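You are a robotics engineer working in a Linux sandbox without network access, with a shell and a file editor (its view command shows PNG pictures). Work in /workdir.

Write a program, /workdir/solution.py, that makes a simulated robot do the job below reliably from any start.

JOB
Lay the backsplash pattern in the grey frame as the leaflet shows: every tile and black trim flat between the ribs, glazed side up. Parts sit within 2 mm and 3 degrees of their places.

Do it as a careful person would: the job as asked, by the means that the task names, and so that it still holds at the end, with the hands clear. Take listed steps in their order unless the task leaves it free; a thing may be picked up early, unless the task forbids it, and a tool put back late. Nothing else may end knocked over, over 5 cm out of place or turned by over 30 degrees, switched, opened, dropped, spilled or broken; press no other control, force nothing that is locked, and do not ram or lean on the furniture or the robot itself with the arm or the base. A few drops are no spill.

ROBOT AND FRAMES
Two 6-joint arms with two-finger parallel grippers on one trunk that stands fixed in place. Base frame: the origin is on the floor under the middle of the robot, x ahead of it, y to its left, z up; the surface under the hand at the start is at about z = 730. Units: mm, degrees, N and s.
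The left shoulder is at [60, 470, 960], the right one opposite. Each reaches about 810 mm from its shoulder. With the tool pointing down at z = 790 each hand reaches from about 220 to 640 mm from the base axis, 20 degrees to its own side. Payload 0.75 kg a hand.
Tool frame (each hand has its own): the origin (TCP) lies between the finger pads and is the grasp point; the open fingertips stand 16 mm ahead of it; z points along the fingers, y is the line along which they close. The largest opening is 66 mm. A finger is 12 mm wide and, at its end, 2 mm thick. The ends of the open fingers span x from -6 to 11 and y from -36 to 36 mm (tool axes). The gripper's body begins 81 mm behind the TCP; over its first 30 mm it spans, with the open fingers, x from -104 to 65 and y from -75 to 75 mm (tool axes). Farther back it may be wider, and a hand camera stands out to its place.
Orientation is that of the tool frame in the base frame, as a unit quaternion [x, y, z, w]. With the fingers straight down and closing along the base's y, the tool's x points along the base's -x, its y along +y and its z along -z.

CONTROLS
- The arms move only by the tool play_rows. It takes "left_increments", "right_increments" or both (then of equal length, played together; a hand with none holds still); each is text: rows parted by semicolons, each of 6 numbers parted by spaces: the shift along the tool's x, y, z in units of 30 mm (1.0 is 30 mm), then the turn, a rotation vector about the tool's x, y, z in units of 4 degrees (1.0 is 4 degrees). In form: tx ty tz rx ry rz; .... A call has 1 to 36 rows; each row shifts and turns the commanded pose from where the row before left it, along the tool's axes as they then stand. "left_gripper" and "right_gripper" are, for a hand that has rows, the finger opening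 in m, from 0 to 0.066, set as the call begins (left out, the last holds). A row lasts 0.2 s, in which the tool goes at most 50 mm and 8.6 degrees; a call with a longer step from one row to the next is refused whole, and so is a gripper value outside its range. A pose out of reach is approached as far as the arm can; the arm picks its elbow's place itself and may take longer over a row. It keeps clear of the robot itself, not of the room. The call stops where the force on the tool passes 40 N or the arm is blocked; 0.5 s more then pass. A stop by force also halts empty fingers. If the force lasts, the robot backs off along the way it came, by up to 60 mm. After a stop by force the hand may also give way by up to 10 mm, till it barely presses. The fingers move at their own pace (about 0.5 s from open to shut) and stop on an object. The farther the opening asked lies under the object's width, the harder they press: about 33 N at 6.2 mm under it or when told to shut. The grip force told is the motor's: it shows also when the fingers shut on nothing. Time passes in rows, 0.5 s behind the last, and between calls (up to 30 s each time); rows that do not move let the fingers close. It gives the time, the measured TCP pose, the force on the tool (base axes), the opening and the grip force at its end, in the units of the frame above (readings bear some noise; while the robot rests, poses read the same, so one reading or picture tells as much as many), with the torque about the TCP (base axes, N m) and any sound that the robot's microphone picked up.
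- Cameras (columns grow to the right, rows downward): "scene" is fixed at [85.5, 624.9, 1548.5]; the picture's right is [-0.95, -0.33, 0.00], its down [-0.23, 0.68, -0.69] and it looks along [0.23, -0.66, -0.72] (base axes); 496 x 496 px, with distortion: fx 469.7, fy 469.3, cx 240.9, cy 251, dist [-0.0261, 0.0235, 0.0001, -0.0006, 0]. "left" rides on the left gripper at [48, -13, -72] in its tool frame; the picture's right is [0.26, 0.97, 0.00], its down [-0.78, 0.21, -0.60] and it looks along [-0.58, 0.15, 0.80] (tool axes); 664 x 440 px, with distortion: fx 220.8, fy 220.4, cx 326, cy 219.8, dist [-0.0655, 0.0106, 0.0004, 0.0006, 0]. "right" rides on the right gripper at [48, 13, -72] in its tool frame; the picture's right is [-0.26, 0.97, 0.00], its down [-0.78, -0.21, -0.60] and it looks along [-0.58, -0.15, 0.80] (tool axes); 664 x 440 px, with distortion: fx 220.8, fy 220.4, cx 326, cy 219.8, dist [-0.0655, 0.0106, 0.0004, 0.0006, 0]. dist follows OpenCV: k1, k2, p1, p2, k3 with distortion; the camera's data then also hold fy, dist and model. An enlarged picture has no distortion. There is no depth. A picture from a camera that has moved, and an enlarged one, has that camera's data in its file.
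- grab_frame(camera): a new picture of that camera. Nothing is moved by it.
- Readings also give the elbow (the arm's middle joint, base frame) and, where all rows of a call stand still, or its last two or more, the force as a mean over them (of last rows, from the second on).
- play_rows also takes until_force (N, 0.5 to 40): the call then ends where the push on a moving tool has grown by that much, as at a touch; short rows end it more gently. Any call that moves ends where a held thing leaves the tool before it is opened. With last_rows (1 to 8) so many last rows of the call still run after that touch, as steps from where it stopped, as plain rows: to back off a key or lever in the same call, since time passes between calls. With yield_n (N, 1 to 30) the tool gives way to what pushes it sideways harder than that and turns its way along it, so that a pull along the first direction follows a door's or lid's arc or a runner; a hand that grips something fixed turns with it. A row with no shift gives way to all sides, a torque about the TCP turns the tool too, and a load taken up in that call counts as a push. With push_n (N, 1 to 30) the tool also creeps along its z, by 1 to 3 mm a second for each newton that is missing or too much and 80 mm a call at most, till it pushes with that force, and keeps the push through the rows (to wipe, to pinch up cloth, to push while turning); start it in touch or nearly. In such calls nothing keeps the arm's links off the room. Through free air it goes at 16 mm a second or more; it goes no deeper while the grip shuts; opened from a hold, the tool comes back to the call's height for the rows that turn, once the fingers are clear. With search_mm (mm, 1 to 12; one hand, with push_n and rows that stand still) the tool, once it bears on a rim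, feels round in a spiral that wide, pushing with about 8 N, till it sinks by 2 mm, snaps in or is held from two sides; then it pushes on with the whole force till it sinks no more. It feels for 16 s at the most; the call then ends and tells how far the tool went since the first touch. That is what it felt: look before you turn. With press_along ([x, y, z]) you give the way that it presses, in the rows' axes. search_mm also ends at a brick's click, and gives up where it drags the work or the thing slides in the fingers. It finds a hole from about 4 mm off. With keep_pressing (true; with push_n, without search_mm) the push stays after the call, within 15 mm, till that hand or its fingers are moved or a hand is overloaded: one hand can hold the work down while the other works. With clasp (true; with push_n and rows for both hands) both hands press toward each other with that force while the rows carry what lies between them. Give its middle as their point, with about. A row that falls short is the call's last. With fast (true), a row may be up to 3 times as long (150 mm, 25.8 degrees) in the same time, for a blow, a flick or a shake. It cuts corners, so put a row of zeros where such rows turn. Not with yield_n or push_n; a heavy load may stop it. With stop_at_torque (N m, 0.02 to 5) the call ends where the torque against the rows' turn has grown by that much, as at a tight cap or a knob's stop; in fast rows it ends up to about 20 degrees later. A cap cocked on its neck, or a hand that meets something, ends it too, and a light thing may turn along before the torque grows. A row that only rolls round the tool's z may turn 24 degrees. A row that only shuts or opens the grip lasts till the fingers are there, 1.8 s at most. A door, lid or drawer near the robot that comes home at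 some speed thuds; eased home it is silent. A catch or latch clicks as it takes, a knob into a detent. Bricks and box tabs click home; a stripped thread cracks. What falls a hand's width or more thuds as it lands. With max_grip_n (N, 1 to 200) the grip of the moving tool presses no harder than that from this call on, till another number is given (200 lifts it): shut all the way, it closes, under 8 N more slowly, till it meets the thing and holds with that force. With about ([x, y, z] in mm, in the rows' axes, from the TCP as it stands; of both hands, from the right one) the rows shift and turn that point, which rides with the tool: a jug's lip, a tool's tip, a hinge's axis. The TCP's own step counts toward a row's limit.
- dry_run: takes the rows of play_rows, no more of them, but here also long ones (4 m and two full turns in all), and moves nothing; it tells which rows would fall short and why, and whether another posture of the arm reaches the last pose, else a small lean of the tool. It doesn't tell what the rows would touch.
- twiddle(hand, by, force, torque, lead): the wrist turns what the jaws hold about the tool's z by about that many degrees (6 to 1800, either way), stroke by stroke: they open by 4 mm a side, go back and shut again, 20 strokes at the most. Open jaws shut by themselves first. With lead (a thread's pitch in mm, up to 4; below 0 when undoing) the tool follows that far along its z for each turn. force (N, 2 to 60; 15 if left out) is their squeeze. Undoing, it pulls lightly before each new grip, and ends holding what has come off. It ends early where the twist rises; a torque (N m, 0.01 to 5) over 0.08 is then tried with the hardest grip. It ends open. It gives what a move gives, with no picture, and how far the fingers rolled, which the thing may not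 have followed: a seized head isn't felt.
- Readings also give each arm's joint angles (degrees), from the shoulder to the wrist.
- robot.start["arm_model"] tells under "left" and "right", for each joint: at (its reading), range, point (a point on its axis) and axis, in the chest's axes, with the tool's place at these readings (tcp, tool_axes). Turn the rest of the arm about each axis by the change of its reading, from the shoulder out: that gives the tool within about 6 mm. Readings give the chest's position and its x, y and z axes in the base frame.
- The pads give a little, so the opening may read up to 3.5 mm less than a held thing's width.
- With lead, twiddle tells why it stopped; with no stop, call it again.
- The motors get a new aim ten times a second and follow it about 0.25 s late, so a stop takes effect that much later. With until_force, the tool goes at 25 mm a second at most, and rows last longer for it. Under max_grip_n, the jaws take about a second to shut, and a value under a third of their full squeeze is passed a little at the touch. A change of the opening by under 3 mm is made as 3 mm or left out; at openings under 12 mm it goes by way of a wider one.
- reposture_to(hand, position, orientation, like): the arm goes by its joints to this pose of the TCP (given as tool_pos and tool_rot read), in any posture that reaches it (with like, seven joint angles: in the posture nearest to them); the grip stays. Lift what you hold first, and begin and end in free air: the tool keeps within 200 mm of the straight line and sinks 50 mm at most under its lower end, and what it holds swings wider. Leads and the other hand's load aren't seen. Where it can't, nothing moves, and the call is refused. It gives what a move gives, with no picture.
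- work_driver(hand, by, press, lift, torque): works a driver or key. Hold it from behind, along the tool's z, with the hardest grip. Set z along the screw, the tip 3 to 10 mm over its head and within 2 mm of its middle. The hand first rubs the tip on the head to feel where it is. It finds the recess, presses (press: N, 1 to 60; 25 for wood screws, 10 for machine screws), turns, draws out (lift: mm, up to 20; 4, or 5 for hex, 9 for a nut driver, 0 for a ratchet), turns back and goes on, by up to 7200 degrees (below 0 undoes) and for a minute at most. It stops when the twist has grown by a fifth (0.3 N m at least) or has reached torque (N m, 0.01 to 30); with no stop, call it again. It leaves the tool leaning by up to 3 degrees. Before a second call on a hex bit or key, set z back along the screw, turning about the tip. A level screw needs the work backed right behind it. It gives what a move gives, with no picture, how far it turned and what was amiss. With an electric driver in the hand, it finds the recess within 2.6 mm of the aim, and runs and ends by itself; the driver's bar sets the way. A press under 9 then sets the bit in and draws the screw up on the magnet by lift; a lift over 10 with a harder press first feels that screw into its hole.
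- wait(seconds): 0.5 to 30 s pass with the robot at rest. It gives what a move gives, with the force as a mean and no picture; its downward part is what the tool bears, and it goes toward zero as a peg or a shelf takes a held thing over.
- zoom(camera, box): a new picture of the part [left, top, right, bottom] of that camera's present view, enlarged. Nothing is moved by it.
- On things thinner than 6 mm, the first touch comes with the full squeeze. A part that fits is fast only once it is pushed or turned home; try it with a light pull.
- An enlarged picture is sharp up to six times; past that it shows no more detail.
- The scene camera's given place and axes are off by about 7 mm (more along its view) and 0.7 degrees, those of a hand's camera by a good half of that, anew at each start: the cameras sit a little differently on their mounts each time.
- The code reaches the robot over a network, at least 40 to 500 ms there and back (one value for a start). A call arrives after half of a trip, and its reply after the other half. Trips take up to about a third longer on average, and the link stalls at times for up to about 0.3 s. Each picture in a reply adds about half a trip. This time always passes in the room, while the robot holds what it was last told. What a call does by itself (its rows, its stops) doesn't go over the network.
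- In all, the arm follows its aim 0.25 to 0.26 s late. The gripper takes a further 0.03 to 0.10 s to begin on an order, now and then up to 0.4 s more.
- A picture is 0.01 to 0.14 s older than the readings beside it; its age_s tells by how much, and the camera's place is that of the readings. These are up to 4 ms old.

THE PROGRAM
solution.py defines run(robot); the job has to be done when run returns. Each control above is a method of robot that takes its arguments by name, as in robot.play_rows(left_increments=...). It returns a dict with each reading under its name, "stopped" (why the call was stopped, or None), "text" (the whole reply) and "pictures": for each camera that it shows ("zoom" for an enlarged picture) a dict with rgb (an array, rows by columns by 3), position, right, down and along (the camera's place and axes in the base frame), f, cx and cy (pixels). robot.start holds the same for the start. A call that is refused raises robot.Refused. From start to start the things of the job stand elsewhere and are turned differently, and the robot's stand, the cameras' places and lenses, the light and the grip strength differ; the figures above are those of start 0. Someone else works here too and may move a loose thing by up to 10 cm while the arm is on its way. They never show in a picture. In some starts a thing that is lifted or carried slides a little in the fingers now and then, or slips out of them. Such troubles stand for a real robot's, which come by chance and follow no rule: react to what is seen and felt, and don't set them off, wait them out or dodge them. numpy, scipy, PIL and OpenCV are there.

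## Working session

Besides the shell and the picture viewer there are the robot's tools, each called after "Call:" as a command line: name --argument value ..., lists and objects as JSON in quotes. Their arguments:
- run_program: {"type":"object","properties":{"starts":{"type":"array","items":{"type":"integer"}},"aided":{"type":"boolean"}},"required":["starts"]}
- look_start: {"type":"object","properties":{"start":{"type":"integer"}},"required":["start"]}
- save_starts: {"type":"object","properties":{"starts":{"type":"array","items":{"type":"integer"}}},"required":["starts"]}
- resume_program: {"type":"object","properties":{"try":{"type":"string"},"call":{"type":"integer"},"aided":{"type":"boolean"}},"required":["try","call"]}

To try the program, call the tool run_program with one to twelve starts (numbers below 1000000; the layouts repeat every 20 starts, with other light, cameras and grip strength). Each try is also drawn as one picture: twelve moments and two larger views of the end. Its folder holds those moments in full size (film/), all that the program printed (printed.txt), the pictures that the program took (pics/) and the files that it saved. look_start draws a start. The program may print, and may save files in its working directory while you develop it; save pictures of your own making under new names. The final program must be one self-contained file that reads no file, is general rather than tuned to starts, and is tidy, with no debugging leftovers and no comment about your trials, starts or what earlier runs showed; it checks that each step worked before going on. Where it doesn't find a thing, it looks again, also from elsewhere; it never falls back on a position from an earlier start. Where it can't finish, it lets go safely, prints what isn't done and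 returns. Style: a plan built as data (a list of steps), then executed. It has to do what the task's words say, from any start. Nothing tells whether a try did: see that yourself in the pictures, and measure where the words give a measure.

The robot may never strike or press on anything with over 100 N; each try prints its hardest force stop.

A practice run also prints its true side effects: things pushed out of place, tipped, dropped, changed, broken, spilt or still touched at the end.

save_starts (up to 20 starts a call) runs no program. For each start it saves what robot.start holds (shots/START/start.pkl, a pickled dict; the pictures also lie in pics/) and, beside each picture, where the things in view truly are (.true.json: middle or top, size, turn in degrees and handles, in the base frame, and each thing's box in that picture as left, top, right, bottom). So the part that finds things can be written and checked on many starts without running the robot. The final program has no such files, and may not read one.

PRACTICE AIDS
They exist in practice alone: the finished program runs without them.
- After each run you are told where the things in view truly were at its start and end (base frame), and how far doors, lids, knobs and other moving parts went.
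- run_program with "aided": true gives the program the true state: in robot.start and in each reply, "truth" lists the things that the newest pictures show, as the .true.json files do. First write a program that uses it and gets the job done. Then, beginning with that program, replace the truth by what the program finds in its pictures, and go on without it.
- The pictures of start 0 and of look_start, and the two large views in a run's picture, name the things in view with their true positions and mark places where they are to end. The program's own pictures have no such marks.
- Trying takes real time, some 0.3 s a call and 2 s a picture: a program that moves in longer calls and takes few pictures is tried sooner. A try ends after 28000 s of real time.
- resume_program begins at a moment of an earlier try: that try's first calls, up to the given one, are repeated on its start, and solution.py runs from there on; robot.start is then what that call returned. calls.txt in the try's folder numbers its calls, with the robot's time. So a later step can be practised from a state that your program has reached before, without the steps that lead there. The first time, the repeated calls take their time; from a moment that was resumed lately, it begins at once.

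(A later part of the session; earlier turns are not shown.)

```bash
cd /workdir/dev; python3 dig.py 53 | cut -c1-260
```

```text
== 053_start2120 ['calls 718 real s 1821 robot s 1150.3'] ['checkpoint 17 call 716']
   green long r3c1 lay:l@264 SLIP! <slip> lay:l@288
== 053_start2124 ['calls 830 real s 2034 robot s 1298.8'] ['checkpoint 17 call 828']
== 053_start2127 ['calls 802 real s 1883 robot s 1169.9'] ['checkpoint 17 call 800']
== 053_start2129 ['calls 746 real s 2061 robot s 1334.5'] ['checkpoint 17 call 744']
   white square r1c2 put_down:r@144 <the part is no longer where it was seen> put_down:r@161 lay:l@175
== 053_start2130 ['calls 865 real s 2478 robot s 1610.6'] ['checkpoint 17 call 863']
   blue square r1c3 put_down:r@122 <the fingers did not come down beside the part> put_down:r@146 lay:l@164
   white square r1c2 put_down:r@192 SLIP! <slip> put_down:r@216 lay:l@232
   blue square r1c1 put_down:r@259 <the fingers did not come down beside the part> put_down:r@282 lay:l@299
   white long r4c2 lay:l@417 SLIP! <slip> lay:l@438
   green long r2c6 put_down:l@526 lay:r@543 SLIP! <slip> lay:r@573
== 053_start2133 ['calls 853 real s 2050 robot s 1299.2'] ['checkpoint 17 call 851']
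   white square r1c5 lay:r@74 SLIP! <slip> lay:r@98
   white square r1c2 put_down:r@190 <the part is no longer where it was seen> put_down:r@205 lay:l@219
== 053_start2134 ['calls 771 real s 2010 robot s 1229.8'] ['checkpoint 17 call 769']
== 053_start2137 ['calls 870 real s 2501 robot s 1674.6'] ['checkpoint 17 call 868']
   blue square r1c6 lay:r@153 <the fingers did not come down beside the part> lay:r@182
   white square r1c2 put_down:r@209 <the part is no longer where it was seen> put_down:r@224 lay:l@240
   white long r2c4 lay:l@448 SLIP! <the part has left the fingers> shove:r@479
== 053_start2144 ['calls 1635 real s 4393 robot s 3049.1'] ['checkpoint 14 call 1494']
   white long r2c1 lay:l@297 SLIP! <slip> lay:l@318
   left trim put_down:r@692 lay:l@711 shove:l@736 <the part is not where it should be> put_down:r@922 lay:l@940 <the part is not where it should be> stand_up:l@1008 <the part is no longer where it was seen> clear_away:l@1023 lay:l@1212 lay:l@1257 <the part is 
   right trim lay:l@1502 <the part is no longer where it was seen> lay:l@1515 <the part is no longer where it was seen> lay:l@1528 <the part is no longer where it was seen> lay:l@1541 <the part is no longer where it was seen> lay:l@1564 <the part is no longer 
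== 053_start2147 ['calls 883 real s 2528 robot s 1605.3'] ['checkpoint 17 call 881']
   green long r2c6 put_down:l@531 <the part is no longer where it was seen> put_down:l@549 lay:r@563 <the fingers did not come down beside the part> lay:r@592
== 053_start2153 ['calls 817 real s 2038 robot s 1269.1'] ['checkpoint 17 call 815']
== 053_start2157 ['calls 869 real s 2297 robot s 1461.8'] ['checkpoint 17 call 867']
   blue square r1c1 put_down:r@208 SLIP! <slip> put_down:r@232 lay:l@252
   white long r2c1 lay:l@301 <the part is no longer where it was seen> lay:l@314
   white long r4c2 lay:l@409 SLIP! <slip> lay:l@430
   yellow square r3c5 lay:r@496 SLIP! <slip> lay:r@522
```

```bash
cd /workdir/runs/053_start2144; ls; grep -n "" dbg.txt | wc -l; grep -n -i "left trim\|right trim\|<\|Could not" dbg.txt | cut -c1-220 | sed -n 1,120p
```

```text
calls.txt
cp_0.pkl
cp_1.pkl
cp_10.pkl
cp_11.pkl
cp_12.pkl
cp_13.pkl
cp_14.pkl
cp_2.pkl
cp_3.pkl
cp_4.pkl
cp_5.pkl
cp_6.pkl
cp_7.pkl
cp_8.pkl
cp_9.pkl
dbg.txt
film
film.png
log.pkl
pics
printed.txt
solution.py
1371
574:   STEP left trim put_down right 35/0/-25/11.0 call 692 
585:   STEP left trim lay left 8/0/-30/6.5 call 711 (array([ 1, -1]), 12, 0, (18.0))
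602:   SEAT left trim [13.59  2.    5.65] [-13.48  -1.06   3.05   0.     1.58   0.57] [0.51 0.48 0.35 0.17 0.2  0.22] 
603:   STEP left trim shove left 20/0/-106.5/11.0 call 736 17.725649730999294
616:left trim: the part is not where it should be
774:   STEP left trim put_down right 35/0/-25/11.0 call 922 
785:   STEP left trim lay left 8/0/-30/6.5 call 940 (array([ 1, -1]), 12, 0, (18.0))
812:left trim: the part is not where it should be
832:   STEP left trim stand_up left 0/-15/-25/6.0 call 1008 
835:left trim: the part is no longer where it was seen
849:   STEP left trim clear_away left 0/0/0/11.0 call 1023 
991:   STEP left trim lay left 0/0/0/6.5 call 1212 (array([ 1, -1]), 12, 0, (18.0))
1018:   SEAT left trim [17.54 12.27  3.2 ] [-17.47  11.74   0.85  -0.01   1.43  -0.32] [7.01 0.94 2.38 0.14 0.81 0.32] 
1019:   STEP left trim lay left 0/0/0/6.5 call 1257 (array([ 1, -1]), 12, 0, (18.0))
1022:left trim: the part is no longer where it was seen
1044:   STEP left trim stand_up left 0/-20/-25/6.0 call 1274 
1047:left trim: the part is no longer where it was seen
1128:   STEP left trim shove left 0/0/22.0/8.0 call 1369 -32
1139:left trim: the part is not where it should be
1151:   STEP left trim lay left 0/0/-30/6.5 call 1392 (array([ 1, -1]), 12, 0, (18.0))
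1157:left trim: the fingers did not get hold of the part
1172:   STEP left trim stand_up left 0/0/-25/6.0 call 1417 
1188:   STEP left trim put_down right 35/0/-25/11.0 call 1443 
1197:   STEP left trim lay left 8/0/-30/6.5 call 1459 (array([ 1, -1]), 12, 0, (18.0))
1214:   SEAT left trim [14.18  1.68  5.26] [-14.07  -0.81   2.68  -0.     1.56   0.53] [0.51 0.49 0.35 0.17 0.2  0.22] 
1215:   STEP left trim shove left 20/0/-106.5/11.0 call 1482 18.32121868702245
1226:   SEAT left trim [0.6  0.34 0.07] [-0.59 -0.16 -0.03 -0.01  0.02  0.11] [0.65 0.69 0.46 0.17 0.21 0.22] 
1237:   STEP right trim lay left 22/0/-30/6.5 call 1502 (array([1, 1]), 15, 0, (66.14999999999999))
1240:right trim: the part is no longer where it was seen
1250:   STEP right trim lay left 16/0/-30/6.5 call 1515 (array([1, 1]), 18, 0, (66.14999999999999))
1253:right trim: the part is no longer where it was seen
1263:   STEP right trim lay left 27/0/-30/6.5 call 1528 (array([1, 1]), 12, 0, (66.14999999999999))
1266:right trim: the part is no longer where it was seen
1278:   STEP right trim lay left 31/0/-30/6.5 call 1541 (array([1, 1]), 12, 0, (66.14999999999999))
1281:right trim: the part is no longer where it was seen
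1300:   STEP right trim lay left 8/0/-30/6.5 call 1564 (array([1, 1]), 22, 0, (66.14999999999999))
1305:right trim: the part is no longer where it was seen
1315:   STEP right trim lay left 27/0/0/6.5 call 1579 (array([1, 1]), 18, 0, (66.14999999999999))
1318:right trim: the part is no longer where it was seen
1327:   STEP right trim lay left 22/0/0/6.5 call 1592 (array([1, 1]), 18, 0, (66.14999999999999))
1332:right trim: the part is no longer where it was seen
1341:   STEP right trim lay left 31/0/0/6.5 call 1607 (array([1, 1]), 15, 0, (66.14999999999999))
1344:right trim: the part is no longer where it was seen
1356:   STEP right trim lay left 35/0/-30/6.5 call 1620 (array([1, 1]), 12, 0, (66.14999999999999))
1359:right trim: the part is no longer where it was seen
1370:Could not lay the right trim: no part for the right trim is within reach. Not done: lay the right trim, lay the near trim, check the pattern.
```

```bash
cd /workdir/dev; cat src/80_run.py
```

```text
# ---------------------------------------------------------------- the plan

def fill(cell, place):
    """Brings a part to this place, and starts afresh from whatever goes wrong on the way."""
    failures, trouble = Counter(), "it does not lie flat"
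    while not cell.is_filled(place):
        failures["rounds"] += 1
        if failures["rounds"] > 16:
            raise Failure(trouble)
        step = Planner(list(cell.arms.values()), cell.frame, cell.board, cell.parts, failures).next_step(place)
        if step is None:
            failures["plan"] += 1
            if failures["plan"] > 2:
                raise Failure(f"no part for the {place.name} is within reach")
            cell.look_for(*(part for part in cell.parts if part.kind == place.kind and not part.place))
            continue
        g = step.grip; say("STEP", place.name, step.action, step.arm.side, f"{g.lean}/{g.roll}/{g.offset}/{g.depth}", "call", cell.robot.n, (step.target.toward, step.target.roll, round(heading(step.target.seat)), step.target.slack[0]) if step.action == "lay" else step.target if step.action == "shove" else "")  # DEV
        hand = Hand(cell, step, place, failures)
        try:
            hand.work()
        except (Failure, cell.robot.Refused) as failure:
            trouble = str(failure)
            print(f"{place.name}: {trouble}")
            hand.let_go()
            cell.look_for(step.part)


def fill_outward(cell, places):
    """Fills a row from the robot's midline outward, so that the places hardest to reach have no neighbours yet."""
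    for place in sorted(places, key=lambda place: abs((cell.frame @ place.pose)[1, 3])):
        fill(cell, place)


def check_pattern(cell):
    """Looks at every laid part once more, and lays again any that is out of its place."""
    for place in PLACES:
        part = next(part for part in cell.parts if part.place == place)
        try:
            if cell.check_seat(part, place, None if part.is_trim else cell.look_at(part.pose[:3, 3], 140)):
                continue
        except Failure:
            cell.look_for(part)
        fill(cell, place)


PLAN = [("find the frame", Cell.calibrate, ()),
        ("find the parts", Cell.survey, ()),
        ("lay the far row of tiles", fill_outward, (LEAFLET[0],)),
        *((f"lay the {place.name}", fill, (place,)) for place in itertools.chain(*LEAFLET[1:])),
        ("check the pattern", check_pattern, ())]


def run(robot):
    cell = Cell(robot)
    for number, (name, action, arguments) in enumerate(PLAN):
        try:
            action(cell, *arguments)
            checkpoint(cell, number)  # DEV
        except (Failure, robot.Refused) as failure:
            print(f"Could not {name}: {failure}. Not done: {', '.join(step[0] for step in PLAN[number:])}.")
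            break
    for arm in cell.arms.values():
        arm.travel(parking(arm.side))
```

```bash
cd /workdir/runs/053_start2144; sed -n 570,640p dbg.txt | cut -c1-250; echo ......; sed -n 1225,1300p dbg.txt | cut -c1-250
```

```text
   frame left 247 247 moved [ 0.11  0.02  0.24 -0.03 -0.11 -0.02]
   locate long trim [((2.98), 230, 234, 0)] [ 2.21  0.3  -0.52  0.01  0.73  0.49]
   SEAT far trim [0.18 1.36 0.48] [ 0.14 -0.63 -0.06  0.01 -0.15 -0.26] [0.94 0.46 0.34 0.17 0.22 0.3 ] 
checkpoint 13 call 692
   STEP left trim put_down right 35/0/-25/11.0 call 692 
   frame right 1108 1148 moved [-1.32 -0.34  1.86 -0.06  0.15  0.15]
   locate short trim [((3.0), 152, 152, 0)] [-1.87  0.18 -3.03  0.   -0.   -0.16]
   frame right 336 363 moved [-0.66 -0.99 -1.29  0.18  0.13 -0.01]
   part 132 132 moved [ 1.83 -2.61  0.7  -0.    0.06  0.2 ] 3.0
   frame right 137 169 moved [ 0.58  0.3  -0.43  0.24  0.04 -0.04]
   part 137 137 moved [-0.23  0.13  0.83 -0.    0.13 -0.03] 1.0
   grasp miss [-1.56  0.    0.03 -0.21 -0.18  0.05]
   held 56 56 moved [-1.82 -0.11  0.05 -0.15  0.51 -0.18] 13.2
   held 56 56 moved [-0.09 -0.09  0.04 -0.11  0.18 -0.09] 13.2
   frame right 635 651 moved [-0.04  0.64 -1.02  0.08  0.02  0.42]
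   STEP left trim lay left 8/0/-30/6.5 call 711 (array([ 1, -1]), 12, 0, (18.0))
   frame left 543 543 moved [-1.15 -0.89 -0.37  0.05  0.24 -0.37]
   part 135 137 moved [ 0.85  0.03  0.06 -0.   -0.01  0.11] 5.0
   frame left 491 491 moved [ 0.06 -0.28  0.12 -0.05  0.17 -0.07]
   part 134 135 moved [ 0.31 -0.14  0.12 -0.    0.02  0.01] 6.0
   grasp miss [ 0.91 -0.34  0.09 -0.13  0.11  0.09]
   held 109 114 moved [ 0.07  0.12  0.02 -0.02  0.01  0.23] 13.2
   held 102 113 moved [-0.08  0.02 -0.02  0.    0.16 -0.02] 13.2
   frame left 281 281 moved [-0.27  0.73 -0.05  0.02  0.02 -0.17]
   gap above [19.    4.85  7.72]
   frame left 126 126 moved [ 0.36 -0.14 -0.1  -0.    0.03  0.01]
   gap landed [17.7   3.68  1.13] [ 0.13 -0.15  0.21] [ 0.06 -0.05 -1.6  -0.26  0.49  0.58]
   gap across [13.98  0.23 -0.56] [-13.55  -4.13   3.23  12.13   1.26   0.32] [-0.49 -0.05 -1.65 -0.6   0.88  0.19]
   frame left 942 946 moved [-1.04  0.95 -0.47  0.15  0.2  -0.18]
   locate short trim [((2.97), 143, 148, 0)] [ 4.37 -0.84  1.39 -0.    0.15  0.43]
   frame left 721 765 moved [-0.59  0.72 -0.28  0.17  0.23 -0.12]
   locate short trim [((2.98), 139, 142, 0)] [-0.39 -0.27 -1.   -0.   -0.25  0.11]
   SEAT left trim [13.59  2.    5.65] [-13.48  -1.06   3.05   0.     1.58   0.57] [0.51 0.48 0.35 0.17 0.2  0.22] 
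   STEP left trim shove left 20/0/-106.5/11.0 call 736 17.725649730999294
   frame left 372 373 moved [ 0.31 -1.08  0.49 -0.1   0.01  0.09]
   grasp miss [ 0.45  0.69  0.94 -0.27 -0.03 -0.02]
   aside 1.9842271664509687
   pushed 12 1.0 [-0.32  2.69  0.33] [ 0.33  0.03 -1.49 -0.7   0.65  0.73]
   pushed 0 5.3 [-0.32  3.21  2.72] [ 0.87 -0.23 -1.52 -0.35  0.46  0.53]
   pushed 0 4.9 [-0.62  5.18  0.94] [ 1.14 -1.89 -1.53  0.4   0.03 -0.12]
   pushed 0 -5.6 [-0.24  1.68 -1.05] [ 0.25 -0.02 -1.23 -0.78  0.65  0.66]
   shoved [-5.69 -1.03  0.97] [ 0.25 -0.02 -1.23 -0.78  0.65  0.66]
   frame left 903 909 moved [-0.02  0.59  0.08 -0.03  0.17 -0.14]
   locate short trim [((0.19), 25, 130, 0)] [ 0.   -0.29  0.1  -0.    0.27  0.95]
   frame left 681 727 moved [ 0.09  0.85 -0.04  0.09  0.21 -0.08]
   locate short trim [((2.43), 55, 127, 0)] [ 0.    1.97 -2.45  0.    0.01  0.01]
left trim: the part is not where it should be
   frame left 1329 1365 moved [ 0.1  -0.6   0.57 -0.04  0.22  0.04]
   locate short trim [((2.89), 127, 143, 0)] [-2.71 -1.91 -1.05 -0.   -0.95  0.13]
   locate short trim [((2.9), 128, 143, 0)] [-3.21 -0.57 -0.89 -0.   -0.94  0.38]
   locate short trim [((2.39), 58, 147, 0)] [-0.    0.17 -0.12 -0.    0.    0.01]
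   locate short trim [((2.21), 30, 145, 0)] [-0.04  0.4   0.78  0.    0.36  0.58]
   locate short trim [((2.09), 27, 118, 0)] [ 0.45  4.68 -0.13 -0.    0.08 -0.46]
   locate short trim [((2.11), 29, 119, 0)] [-0.52 -4.52 -0.13  0.   -0.07 -0.18]
   locate short trim [((2.34), 55, 56, 1), ((0.93), 108, 127, -1)] [ 0.01 -2.45 -0.89 -0.    0.08 -0.52]
   locate short trim [((2.87), 124, 143, 0)] [-0.84  2.02 -0.75 -0.    0.14  0.24]
   frame left 1001 1054 moved [-0.04  0.   -0.24 -0.    0.23 -0.15]
   locate short trim [((2.54), 79, 145, 0)] [ 0.02  2.36  0.1  -0.    0.36 -0.05]
   frame left 775 924 moved [ 0.23  1.2   0.14  0.04  0.21 -0.03]
   locate short trim [((2.42), 53, 125, 0)] [ 0.    0.72 -0.25  0.   -0.02 -0.16]
   locate short trim [((2.57), 22, 31, 0)] [-0.05  1.03 -2.05 -0.    0.21  1.32]
   locate short trim [((2.6), 93, 152, 0)] [-9.12 -0.09  2.59 -0.   -3.21 -0.2 ]
   locate short trim [((2.87), 124, 143, 0)] [ 0.75 -2.23 -0.67  0.   -0.1   0.26]
   frame left 1003 1052 moved [-0.28 -0.06  0.03 -0.02  0.16 -0.15]
   locate short trim [((2.59), 85, 145, 0)] [ 0.02 -2.5  -0.04  0.   -0.04  0.17]
   frame left 787 938 moved [-0.13  1.26  0.02  0.05  0.16 -0.03]
   locate short trim [((2.43), 54, 125, 0)] [ 0.   -1.05 -0.36 -0.    0.01 -0.07]
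   locate short trim [((2.54), 65, 121, 1), ((1.04), 140, 145, -1)] [-20.46  -0.12  -1.65   0.    -1.15  -0.96]
   locate short trim [((2.75), 90, 115, 0)] [-0.61  0.18 -0.88 -0.    0.6  -0.21]
   locate short trim [((2.75), 89, 115, 0)] [ 0.62  0.11 -1.11 -0.    0.04 -0.14]
   locate short trim [((2.75), 89, 115, 0)] [ 0.66  0.13 -1.16 -0.   -0.   -0.15]
......
   locate short trim [((2.89), 122, 125, 0)] [-0.04 -0.27 -0.55 -0.01 -0.2   0.05]
   SEAT left trim [0.6  0.34 0.07] [-0.59 -0.16 -0.03 -0.01  0.02  0.11] [0.65 0.69 0.46 0.17 0.21 0.22] 
checkpoint 14 call 1494
   frame left 1323 1327 moved [ 0.4   0.02  0.1  -0.23 -0.05  0.06]
   locate short trim [((1.85), 2, 52, 0)] [-0.03 -0.4   0.   -0.   -0.   -0.55]
   locate short trim [((2.82), 126, 146, 0)] [ 0.05 -7.05 10.95 -0.    1.59 -0.45]
   frame left 1000 1005 moved [-0.21 -0.19  0.32 -0.01  0.16 -0.15]
   locate short trim [((2.86), 136, 146, 0)] [-1.01  0.36 -6.22 -0.   -1.67  0.63]
   frame left 916 964 moved [ 0.08  0.19 -0.2   0.16  0.14 -0.07]
   locate short trim [((0.28), 4, 142, 0)] [ 0.13  0.    0.38 -0.01  0.06 -0.03]
      found black short trim 0 [561.66 250.88 787.72  -0.    -0.08   0.08]
   survey missing {} 20
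   STEP right trim lay left 22/0/-30/6.5 call 1502 (array([1, 1]), 15, 0, (66.14999999999999))
   frame left 418 418 moved [ 0.85 -0.33 -1.    0.04 -0.08  0.29]
   part 31 76 moved [-13.04  -0.94  -0.99  -0.     0.1   -1.26] 3.0
right trim: the part is no longer where it was seen
   frame left 1316 1318 moved [ 0.38 -0.26  0.44 -0.21 -0.07  0.03]
   locate short trim [((1.92), 2, 47, 0)] [ 0.    0.63 -0.    0.   -0.   -0.69]
   locate short trim [((2.89), 141, 150, 0)] [ 5.61 -8.45  8.46  0.    3.33 -2.28]
   frame left 985 987 moved [-0.3  -0.02  0.18 -0.02  0.14 -0.16]
   locate short trim [((2.87), 136, 146, 0)] [-2.61  2.5  -3.7   0.   -3.38  0.88]
   frame left 913 960 moved [ 0.06  0.51 -0.06  0.15  0.13 -0.03]
   locate short trim [((0.31), 3, 142, 0)] [ 0.81 -0.03  0.06 -0.    0.64 -0.27]
      found black short trim 0 [562.03 250.51 787.87  -0.04  -0.06   0.07]
   survey missing {} 20
   STEP right trim lay left 16/0/-30/6.5 call 1515 (array([1, 1]), 18, 0, (66.14999999999999))
   frame left 335 335 moved [ 0.46 -0.28 -1.13  0.13 -0.08  0.21]
   part 36 70 moved [-11.94   0.52  -0.81   0.     0.08  -1.38] 3.0
right trim: the part is no longer where it was seen
   frame left 1309 1310 moved [ 0.22 -0.22  0.27 -0.2  -0.06  0.01]
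   locate short trim [((1.89), 4, 70, 0)] [-2.17 -1.37  0.   -0.   -0.   -1.34]
   locate short trim [((2.87), 138, 150, 0)] [-10.86   8.11   8.61  -0.    -3.18  -1.79]
   frame left 986 987 moved [-0.16 -0.02  0.21 -0.01  0.09 -0.17]
   locate short trim [((2.86), 135, 146, 0)] [ 3.1  -2.15 -3.87  0.    3.36  0.94]
   frame left 919 967 moved [ 0.07  0.4   0.02  0.15  0.12 -0.05]
   locate short trim [((0.3), 4, 142, 0)] [-0.65  0.02 -0.15  0.   -0.55 -0.23]
      found black short trim 0 [ 561.58  250.35  787.87    0.29   -0.04 -179.87]
   survey missing {} 20
   STEP right trim lay left 27/0/-30/6.5 call 1528 (array([1, 1]), 12, 0, (66.14999999999999))
   frame left 423 423 moved [ 0.31 -0.2  -0.59  0.02 -0.06  0.25]
   part 33 74 moved [-14.19  -0.34  -1.17   0.     0.12  -1.32] 2.0
right trim: the part is no longer where it was seen
   frame left 1313 1315 moved [ 0.06  0.05  0.4  -0.2  -0.05  0.01]
   locate short trim [((1.95), 3, 33, 0)] [ 22.48 -12.14   0.06  -0.    -0.    -5.04]
   locate short trim [((2.39), 54, 116, 0)] [-0.01  3.66 -2.24  0.   -0.36 -1.31]
   locate short trim [((1.95), 3, 33, 0)] [ 22.48 -12.14   0.06  -0.    -0.    -5.04]
   locate short trim [((2.85), 137, 150, 0)] [-4.96  8.35  8.8   0.   -3.3  -1.72]
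   frame left 993 996 moved [-0.14  0.22  0.24 -0.01  0.12 -0.17]
   locate short trim [((2.81), 125, 146, 0)] [-1.33 -0.38 -8.76  0.    2.42  0.49]
   frame left 901 950 moved [ 0.12  0.51  0.01  0.16  0.11 -0.05]
   locate short trim [((2.97), 57, 59, 0)] [-4.3   3.8  -8.95 -0.    0.88  0.36]
      found black short trim 0 [ 570.    244.4   773.9    -0.01   -0.05 -179.97]
   survey missing {} 20
   STEP right trim lay left 31/0/-30/6.5 call 1541 (array([1, 1]), 12, 0, (66.14999999999999))
   frame left 346 346 moved [ 0.21 -0.29 -0.74  0.04  0.05  0.26]
   part 30 58 moved [ 0.    4.61  0.01  0.    0.   -1.77] 0.0
right trim: the part is no longer where it was seen
   frame left 1306 1309 moved [ 0.5   0.07  0.34 -0.2  -0.09  0.01]
   locate short trim [((0.76), 115, 152, 1), ((0.67), 102, 152, -1)] [-2.64  2.86 -0.03  0.   -0.01  0.13]
   locate short trim [((0.11), 17, 152, 1), ((1.8), 136, 152, -1)] [-3.93 -9.14  0.03 -0.    0.   -0.07]
   frame left 955 975 moved [-0.81  0.78  0.25  0.06  0.   -0.22]
   locate short trim [((0.47), 72, 152, 1), ((2.23), 101, 152, -1)] [-1.39 -0.35 -0.09 -0.   -0.    0.2 ]
   frame left 808 873 moved [0.28 1.46 0.06 0.17 0.07 0.06]
   locate short trim [((0.48), 73, 152, 1), ((0.91), 138, 152, -1)] [ 2.95  0.22  3.7  -0.01 -0.15  0.02]
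      found black short trim -1 [549.43 269.08 755.93  -0.     0.     0.25]
   survey missing {} 20
   frame left 1312 1314 moved [ 0.2  -0.21 -0.02 -0.22 -0.04  0.01]
   locate short trim [((1.53), 8, 38, 0)] [ 0.15 -9.62  0.04 -0.   -0.   -1.63]
   locate short trim [((2.83), 128, 146, 0)] [ 0.41 -7.12 11.05  0.    1.35 -0.37]
   frame left 1000 1003 moved [ 0.08 -0.12  0.31 -0.02  0.09 -0.14]
   locate short trim [((2.87), 136, 146, 0)] [-0.27 -0.05 -6.44 -0.   -1.83  0.82]
   frame left 912 961 moved [-0.12  0.43 -0.23  0.14  0.13 -0.03]
   locate short trim [((0.27), 3, 142, 0)] [-1.39  0.05 -0.01  0.   -1.13  0.5 ]
      found black short trim 0 [561.36 250.6  787.55   0.    -0.47   0.24]
   survey missing {} 20
   STEP right trim lay left 8/0/-30/6.5 call 1564 (array([1, 1]), 22, 0, (66.14999999999999))
```

View /workdir/runs/053_start2144/film.png

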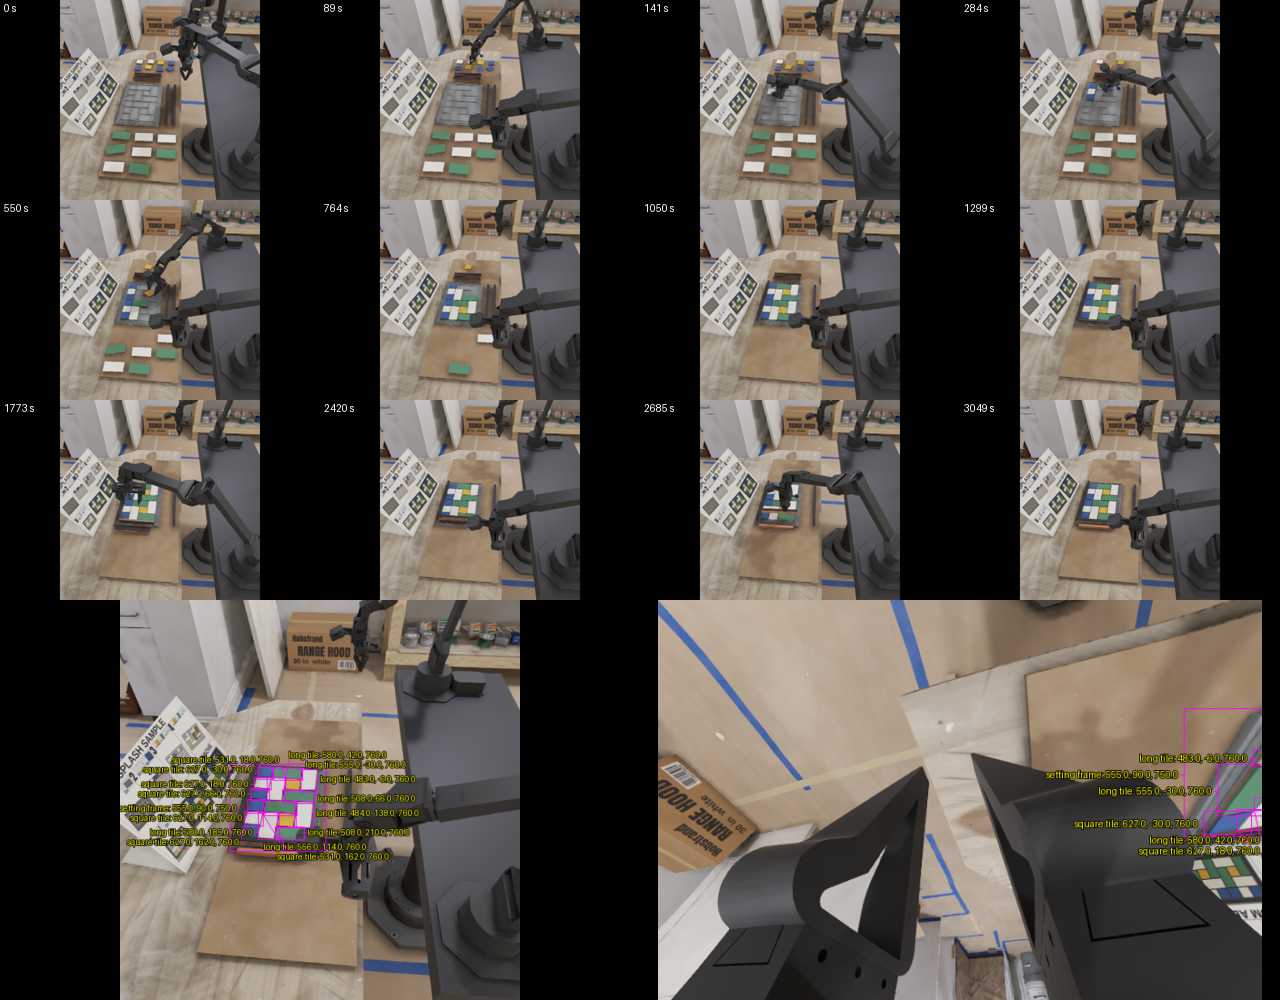

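```bash
cd /workdir/runs/053_start2144; sed -n 730,760p calls.txt | cut -c1-220; ls pics | sed -n 1,2000p | awk -F_ '$1>=730 && $1<=765' | grep png | tr '\n' ' '
```

```text
730 1111.5 s play_rows
731 1112.4 s play_rows
732 1113.8 s play_rows
733 1118.7 s play_rows
734 1118.9 s grab_frame
735 1123.0 s play_rows
736 1123.2 s grab_frame
737 1129.7 s play_rows
738 1130.0 s grab_frame
739 1132.5 s play_rows
740 1133.5 s play_rows
741 1134.9 s play_rows
742 1136.3 s play_rows
743 1138.4 s play_rows
744 1140.2 s play_rows
745 1142.2 s play_rows
746 1144.1 s play_rows
747 1148.9 s play_rows
748 1149.1 s grab_frame
749 1153.0 s play_rows
750 1153.4 s grab_frame
751 1155.1 s play_rows
752 1156.2 s play_rows
753 1157.6 s play_rows
754 1163.0 s play_rows
755 1163.3 s grab_frame
756 1168.9 s play_rows
757 1169.1 s grab_frame
758 1172.6 s play_rows
759 1172.8 s grab_frame
760 1178.2 s play_rows
745_left.png 747_left.png 751_right.png 753_right.png 755_right.png 759_right.png 761_right.png 
```

```bash
cd /workdir/dev; cat src/70_hand.py
```

```text
# ---------------------------------------------------------------- handling

class Hand:
    """An arm at work on one step toward filling a place."""

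    def __init__(self, cell, step, place, failures):
        self.cell, self.step, self.part, self.place, self.failures = cell, step, step.part, place, failures
        self.arm = cell.use(step.arm.side)
        self.frame, self.origin, self.in_tool = cell.frame, None, None

    def work(self):
        part = self.part
        if not part.stray and (part.is_trim or self.step.action == "shove"):
            self.cell.inspect(part, spread(10, 8, 1, 0.1, 0.1, 3), self.arm.side, slants=(0,))
        part.pose = part.pose @ motion(rz=self.step.turn)
        part.fallen *= -1 if self.step.turn == 180 else 1
        getattr(self, self.step.action)()

    @property
    def holds(self):
        return abs(self.arm.opening - (self.part.size[1] - 1)) < 2.5 + abs(self.step.grip.roll) / 8

    def tool_for(self, pose):
        return pose @ inv(self.in_tool)

    def grasp(self, height=0.0):
        return self.part.pose @ motion(z=height) @ self.step.grip.tool

    def follow(self):
        if self.in_tool is not None:
            self.part.pose = self.arm.pose @ self.in_tool

    def move(self, *waypoints, **options):
        stopped = self.arm.move(*waypoints, **options)
        self.follow()
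        if stopped:
            raise Failure(f"the {self.arm.side} arm stopped: {stopped}")

    def carry(self, goal):
        """Carries the part just above all that lies on the board, and short of the leaflet."""
        tops = [apply(other.pose, other.corners())[:, 2].max() for other in self.cell.others(self.part)]
        load = np.vstack([apply(self.in_tool, self.part.corners()), HAND_UNDERSIDE])
        farthest = max(self.cell.board[0, 3], self.cell.frame[0, 3]) + BOARD_AHEAD
        try:
            self.cell.travel(self.arm, goal, height=max(tops) + CARRY_CLEARANCE, load=load, farthest=farthest)
        finally:
            self.follow()

    def fit(self, view, pose, doubt):
        """The pose in the camera of the part, which lies in the hand's shadow."""
        if self.part.face == "white":
            view = view.brightened(apply(pose, self.part.grid(-8)))
        return fit_part(view, self.part, pose, doubt, self.cell.others(self.part))

    def approach(self):
        """Comes down toward the part, measuring it on the way. A trim is too narrow to show how far away it is, so
        the frame beside it is measured too."""
        cell, part = self.cell, self.part
        cell.travel(self.arm, self.grasp(PICK_HOVER), opening=max(self.step.grip.opening, part.size[1] + 8))
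        for height, shift in ((PICK_HOVER, 8), (12, 3)):
            if height < PICK_HOVER:
                self.move(self.grasp(height))
            view = cell.look(self.arm, "pick")
            if part.is_trim or part.stray:
                cell.see_frame(view)
            tip = 0.7 + part.stray
            doubt = spread(3, shift, 0.6, 0.1, 0.15, 2) if part.is_trim else spread(shift, shift, 3, tip, tip, 3)
            fit = self.fit(view, view.from_base @ part.pose, doubt)
            say("part", fit.agreeing, fit.visible, "moved", twist(inv(view.from_base @ part.pose) @ fit.pose), fit.information[0, 0].round())  # DEV
            if fit.support > 0.55 and fit.agreeing >= 20:
                part.pose = inv(view.from_base) @ fit.pose
            elif height == PICK_HOVER or fit.visible > 40:
                self.failures[self.arm.side, self.step.grip] += part.stray
                raise Failure("the part is no longer where it was seen")

    def come_down(self):
        self.part.stray = True
        self.arm.settle(self.grasp(), (2.5, 1.2, 2.0))
        say("grasp miss", twist(inv(self.grasp()) @ self.arm.pose))  # DEV
        if not self.arm.is_at(self.grasp(), (5.0, 2.5, 4.0)):
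            self.failures[self.arm.side, self.step.grip] += 1
            raise Failure("the fingers did not come down beside the part")

    def take_hold(self):
        """Notes how the part sits between the shut fingers, whose pads line it up."""
        held = inv(self.arm.pose) @ self.part.pose
        self.in_tool = motion(held[0, 3], 0, held[2, 3], ry=np.degrees(np.arctan2(-held[0, 2], -held[2, 2]))) @ DOWN

    def pick(self):
        arm = self.arm
        self.approach()
        self.come_down()
        arm.grip(0)
        if not self.holds:
            self.failures[arm.side, self.step.grip] += 1
            raise Failure("the fingers did not get hold of the part")
        self.take_hold()
        self.origin = arm.pose
        self.move(raised(arm.pose, 25))
        self.see_held(self.cell.look(arm, "lifted"), spread(0.8, 0.7, 0.6, 1, 1.2, 1))

    def see_held(self, view, doubt):
        """Corrects how the part sits between the fingers. A tile has slid farther than the doubt allows only if that
        fits the picture clearly better."""
        pose = view.from_tool @ self.in_tool
        fit = self.fit(view, pose, spread(1, 0.7, 0.3, 0.7, 0.7, 0.7) if self.part.is_trim else doubt)
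        if fit.support < 0.88 and not self.part.is_trim:
            slid = self.fit(view, pose, spread(2, 0.7, 4, 1, 4, 1))
            fit = slid if slid.agreeing > fit.agreeing + 0.12 * slid.visible else fit
        say("held", fit.agreeing, fit.visible, "moved", twist(inv(view.from_tool @ self.in_tool) @ fit.pose), self.arm.opening)  # DEV
        if fit.support > 0.5:
            self.in_tool = inv(view.from_tool) @ fit.pose
        self.follow()

    def look(self, tag="", at_part=True):
        """Measures the frame, and the held part in the same picture; false if the frame does not show in it."""
        if not self.holds:
            raise Failure("the part has left the fingers")
        view = self.cell.look(self.arm, tag)
        if at_part:
            self.see_held(view, spread(0.5, 0.4, 0.5, 0.4, 0.8, 0.4))
        frame = self.cell.see_frame(view)
        self.frame = self.cell.frame if frame is None else frame
        self.follow()
        return frame is not None

    def release(self):
        self.arm.grip(self.part.size[1] + (10 if self.part.is_trim else 8))
        self.in_tool = None
        self.arm.move(raised(self.arm.pose, 35), step=12, learn=0)

    def let_go(self):
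        """After a failure: puts back what is still held, and comes clear."""
        if self.in_tool is not None and self.holds:
            with suppress(Failure):
                self.carry(raised(self.origin, LAY_HOVER))
                self.move(self.origin, step=6, learn=0)
        if self.in_tool is None:
            self.arm.move(raised(self.arm.pose, 3), learn=0)
        self.release()

    def set_down(self, pose):
        """Lowers the held part until it stands at this pose, and lets go."""
        self.carry(raised(self.tool_for(pose), LAY_HOVER))
        self.look("rest")
        self.arm.settle(raised(self.tool_for(pose), 6), (3.0, 2.0, 1.5), tries=2)
        self.move(raised(self.tool_for(pose), -1.5), learn=0, step=3)
        self.release()
        self.part.pose = pose

    def put_down(self):
        self.pick()
        self.set_down(self.step.target)

    def clear_away(self):
        rest, hemmed_in = self.step.target
        self.pick()
        self.set_down(rest)
        self.cell.look_for(hemmed_in)

    def stand_up(self):
        """Holds a fallen part out to the other hand, which takes it by its sides and puts it down glaze up."""
        cell, part, giver, (meeting, step) = self.cell, self.part, self.arm, self.step.target
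        taker = step.arm
        self.pick()
        self.carry(tool_pose(MEETING + (40, 130 * SIDES[giver.side], -25), yaw_of(self.tool_for(meeting))))
        self.carry(self.tool_for(meeting))
        self.look("meeting")
        upright = part.pose @ by_glaze(part) @ motion(rz=step.turn)
        cell.travel(taker, upright @ step.grip.tool @ motion(z=-45), opening=step.grip.opening)
        cell.see_frame(cell.look(taker, "taker"))
        taker.move(upright @ step.grip.tool, step=8)
        say("taker miss", twist(inv(upright @ step.grip.tool) @ taker.pose), taker.adrift); cell.look(taker, "taking")  # DEV
        taker.grip(0)
        say("taker", taker.opening, giver.opening)  # DEV
        if abs(taker.opening - step.part.size[1]) > 3:
            self.failures[giver.side, self.step.grip] += 1
            taker.back_off(step.grip.opening)
            cell.use(giver.side)
            raise Failure("the other hand did not get hold of the part")
        giver.back_off(part.size[1] + 24)
        self.arm, self.step, part.pose, part.fallen = taker, step, upright, 0
        part.fallen = step.part.fallen  # DEV
        self.take_hold()
        self.origin = self.tool_for(step.target)
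        cell.use(taker.side)
        self.look("taken")
        self.set_down(step.target)

    def push(self, start, shift):
        """Pushes along a line and draws back. The load bends the soft joints, so each stretch aims off by what the one
        before it missed, and at the end the hand pushes on if it is still well short."""
        arm, length, urge = self.arm, norm(shift), np.zeros(3)
        ahead = shift / length
        for left in (*np.arange(min(12, length), length + 1, 35)[::-1], 0, 0, 0):
            goal = shifted(start, shift - left * ahead)
            self.move(shifted(goal, urge), step=5 if left else 2, learn=0)
            miss = apply(goal, TIP) - apply(arm.pose, TIP)
            short = miss @ ahead
            say("pushed", round(left), round(short, 1), miss - short * ahead, arm.lead)  # DEV
            if left:
                urge = np.clip(urge + 0.7 * (miss - short * ahead), -4, 4)
            elif short > 4.5:
                urge += min(short - 3, 3.5) * ahead
            else:
                break
        say("shoved", twist(inv(goal) @ arm.pose)[:3], arm.lead)  # DEV
        self.move(shifted(arm.pose, -4 * ahead), shifted(arm.pose, (0, 0, 35) - 8 * ahead), step=8, learn=0)

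    def shove(self):
        """Pushes the part along with the fingertips, and looks where it has got to. If it is bound for its place, it
        is also steered onto the line of that place."""
        cell, arm, part, distance, turn = self.cell, self.arm, self.part, self.step.target, motion(rz=self.step.turn)
        goal = part.pose @ motion(distance)
        seat = replace(part, pose=goal @ inv(turn)).nearest_turn(cell.frame @ self.place.pose)
        homeward = norm((goal - seat)[:3, 3]) < 12
        aside = homeward * apply(inv(goal) @ seat @ turn, (self.step.grip.offset, 0, 0))[1]
        self.failures["shove"] += 1
        cell.travel(arm, self.grasp(PICK_HOVER), opening=self.step.grip.opening)
        cell.see_frame(cell.look(arm, "shove"))
        self.come_down()
        say("aside", aside)  # DEV
        self.push(shifted(self.grasp(), np.sign(distance) * RUN_UP * goal[:3, 0]), goal[:3, :2] @ (distance, aside))
        if homeward:
            part.pose = seat
            cell.check_seat(part, self.place, side=arm.side, along=abs(distance) / 6)
        else:
            part.pose = goal @ inv(turn)
            cell.inspect(part, spread(10, 10, 3, 0.1 if part.is_trim else 4, 2, 8), arm.side)

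    def tool_at(self, gap):
        return self.tool_for(self.frame @ self.step.target.pose(self.part, gap))

    def gap(self):
        """How far the part is from home in its corner of the ribs: along, across and above."""
        entry = self.step.target
        corner = entry.corner(self.part)
        edge = np.array([corner, corner * (-1, 1, 1)])
        gaps = (apply(inv(self.frame @ entry.seat) @ self.part.pose, edge) - edge) * (*-entry.toward, 1)
        if self.part.is_trim:
            return gaps.mean(0) - (0, 0, self.part.size[0] / 2 * np.radians(entry.pitch))
        return np.array([gaps[0, 0], gaps[:, 1].max(), gaps[:, 2].min()])

    def land(self):
        """Lowers the part beside its corner of the ribs."""
        slack = self.step.target.slack
        self.arm.settle(self.tool_at((*slack, 9)), (1.5, 2.0, 0.8), tries=3)
        self.follow()
        say("gap above", self.gap())  # DEV
        self.move(self.tool_at((*slack, 0.5)), step=4, learn=0)
        self.look("landed", at_part=not self.part.is_trim)
        say("gap landed", self.gap(), twist(inv(self.frame @ self.step.target.pose(self.part, (0, 0, 0))) @ self.part.pose)[3:], self.arm.lead)  # DEV

    def insert_tile(self):
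        """Lands a tile and slides it home in small steps, barely touching. True once a picture shows it there."""
        self.land()
        home, urge = np.array([0.5, 0.5, 2.2]), np.zeros(3)
        for _ in range(10):
            gap = self.gap()
            if gap[:2].min() < -3:
                return False
            if np.all(gap < home):
                self.look("seated")
                gap = self.gap()
                say("gap seated", self.gap())  # DEV
                if np.all(gap < home + 0.3) and gap[:2].min() > -3:
                    self.draw_in(gap)
                    return True
                continue
            apart = gap > home
            aim = np.where(apart, np.maximum(gap - 3, -0.7) - urge, np.clip(gap, -1.3, 0) - 0.2)
            aim[2] = min(0.8 - urge[2], max(gap[2], -1) + 0.5)
            if gap[2] > 4 and urge[2] < 2:
                aim[:2] = np.clip(gap[:2], 1.2, self.step.target.slack)
            self.move(self.tool_at(aim), step=3, learn=0)
            stuck = apart & (self.gap() > gap - 0.4)
            urge = np.where(stuck, np.minimum(urge + 0.8, 3.2), urge * apart / 2)
            home += 0.15 * stuck
            say("gap", self.gap(), "aimed", aim, twist(inv(self.frame @ self.step.target.pose(self.part, gap)) @ self.part.pose)[3:], self.arm.lead)  # DEV
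        return False

    def draw_in(self, gap):
        """A tile that still hovers may ride on the rib at its far end, which a leaning camera tells poorly."""
        if gap[2] > 1.5 and self.step.target.toward[0] < 0:
            self.move(self.tool_at((gap[0] - gap[2] * self.step.grip.lean / 25, gap[1], 0.5)), step=3, learn=0)
            say("drawn in", self.gap(), self.arm.lead)  # DEV

    def insert_trim(self):
        """Lands a trim and draws it across, against the inner rib. True if it has sunk in there."""
        along = self.step.target.slack[0]
        self.move(self.tool_at((*self.step.target.slack, LAY_HOVER + 14)))
        self.land()
        for across, height in ((-3, -1), (-4.5, -2), (-6, -2)):
            self.move(self.tool_at((along, 2, height)), self.tool_at((along, across, height)), step=1.5, learn=0)
            say("gap across", self.gap(), twist(inv(self.frame @ self.step.target.seat) @ self.part.pose), self.arm.lead)  # DEV
            home = -2.5 < self.gap()[1] < 2.2 and self.gap()[2] < 2.2
            if home:
                break
        self.arm.relax()
        return home

    def lookout(self):
        """The tool's pose above the place. A trim is held farther in, where it stands out against the tiles."""
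        along, across = self.step.target.slack
        if not self.part.is_trim:
            return self.tool_at((along, across, LAY_HOVER))
        poses = [self.tool_at((along, inward, LAY_HOVER + 18)) for inward in (-40, -25, 0)]
        usable = (pose for pose in poses if self.arm.reaches(pose, 1) and clear_of_trunk(self.arm, pose, 14))
        return next(usable, poses[-1])

    def lay(self):
        """Puts the part into its place, lets go and looks how it lies."""
        cell, part, entry = self.cell, self.part, self.step.target
        self.pick()
        for attempt in range(2):
            if part.is_trim or not attempt:
                self.carry(self.lookout())
                if not self.look("hover"):
                    raise Failure("the frame is no longer where it was seen")
            if self.insert_trim() if part.is_trim else self.insert_tile():
                break
        self.release()
        self.failures[self.arm.side, entry.direction] += 1
        self.failures["shove"] = 0
        if part.is_trim:
            part.pose = cell.frame @ replace(entry, roll=0).pose(part, (entry.slack[0], 0, 0))
            cell.check_seat(part, self.place, side=self.arm.side, along=4)
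        else:
            part.pose = cell.frame @ entry.seat
            cell.check_seat(part, self.place, cell.look(self.arm, "laid"), self.arm.side)
```

```bash
cd /workdir/dev; cat q57.py; ls /workdir/runs/053_start2144/pics | grep png | awk -F_ '$1+0>=700 && $1+0<=800' | tr '\n' ' '; python3 q57.py 53:2144:734 53:2144:736 53:2144:738 53:2144:748 53:2144:750 53:2144:755
```

```text
from core import *
ims=[]
for a in sys.argv[1:]:
    n,s,c=map(int,a.split(':'));r=Run(n,s);nt=[x for x in r.notes if x['n']>=c][0];print(a,nt['n'],nt['tag']);v=r.view(nt);ims.append(bgr(v)[20:-60,20:-20])
save(ims,2)
704_left.png 710_left.png 716_left.png 725_left.png 727_left.png 729_left.png 745_left.png 747_left.png 751_right.png 753_right.png 755_right.png 759_right.png 761_right.png 770_left.png 772_left.png 778_left.png 780_left.png 785_left.png 791_left.png 793_left.png 795_left.png 53:2144:734 734 at
53:2144:736 736 at
53:2144:738 738 shove
53:2144:748 748 at
53:2144:750 750 at
53:2144:755 755 at
```

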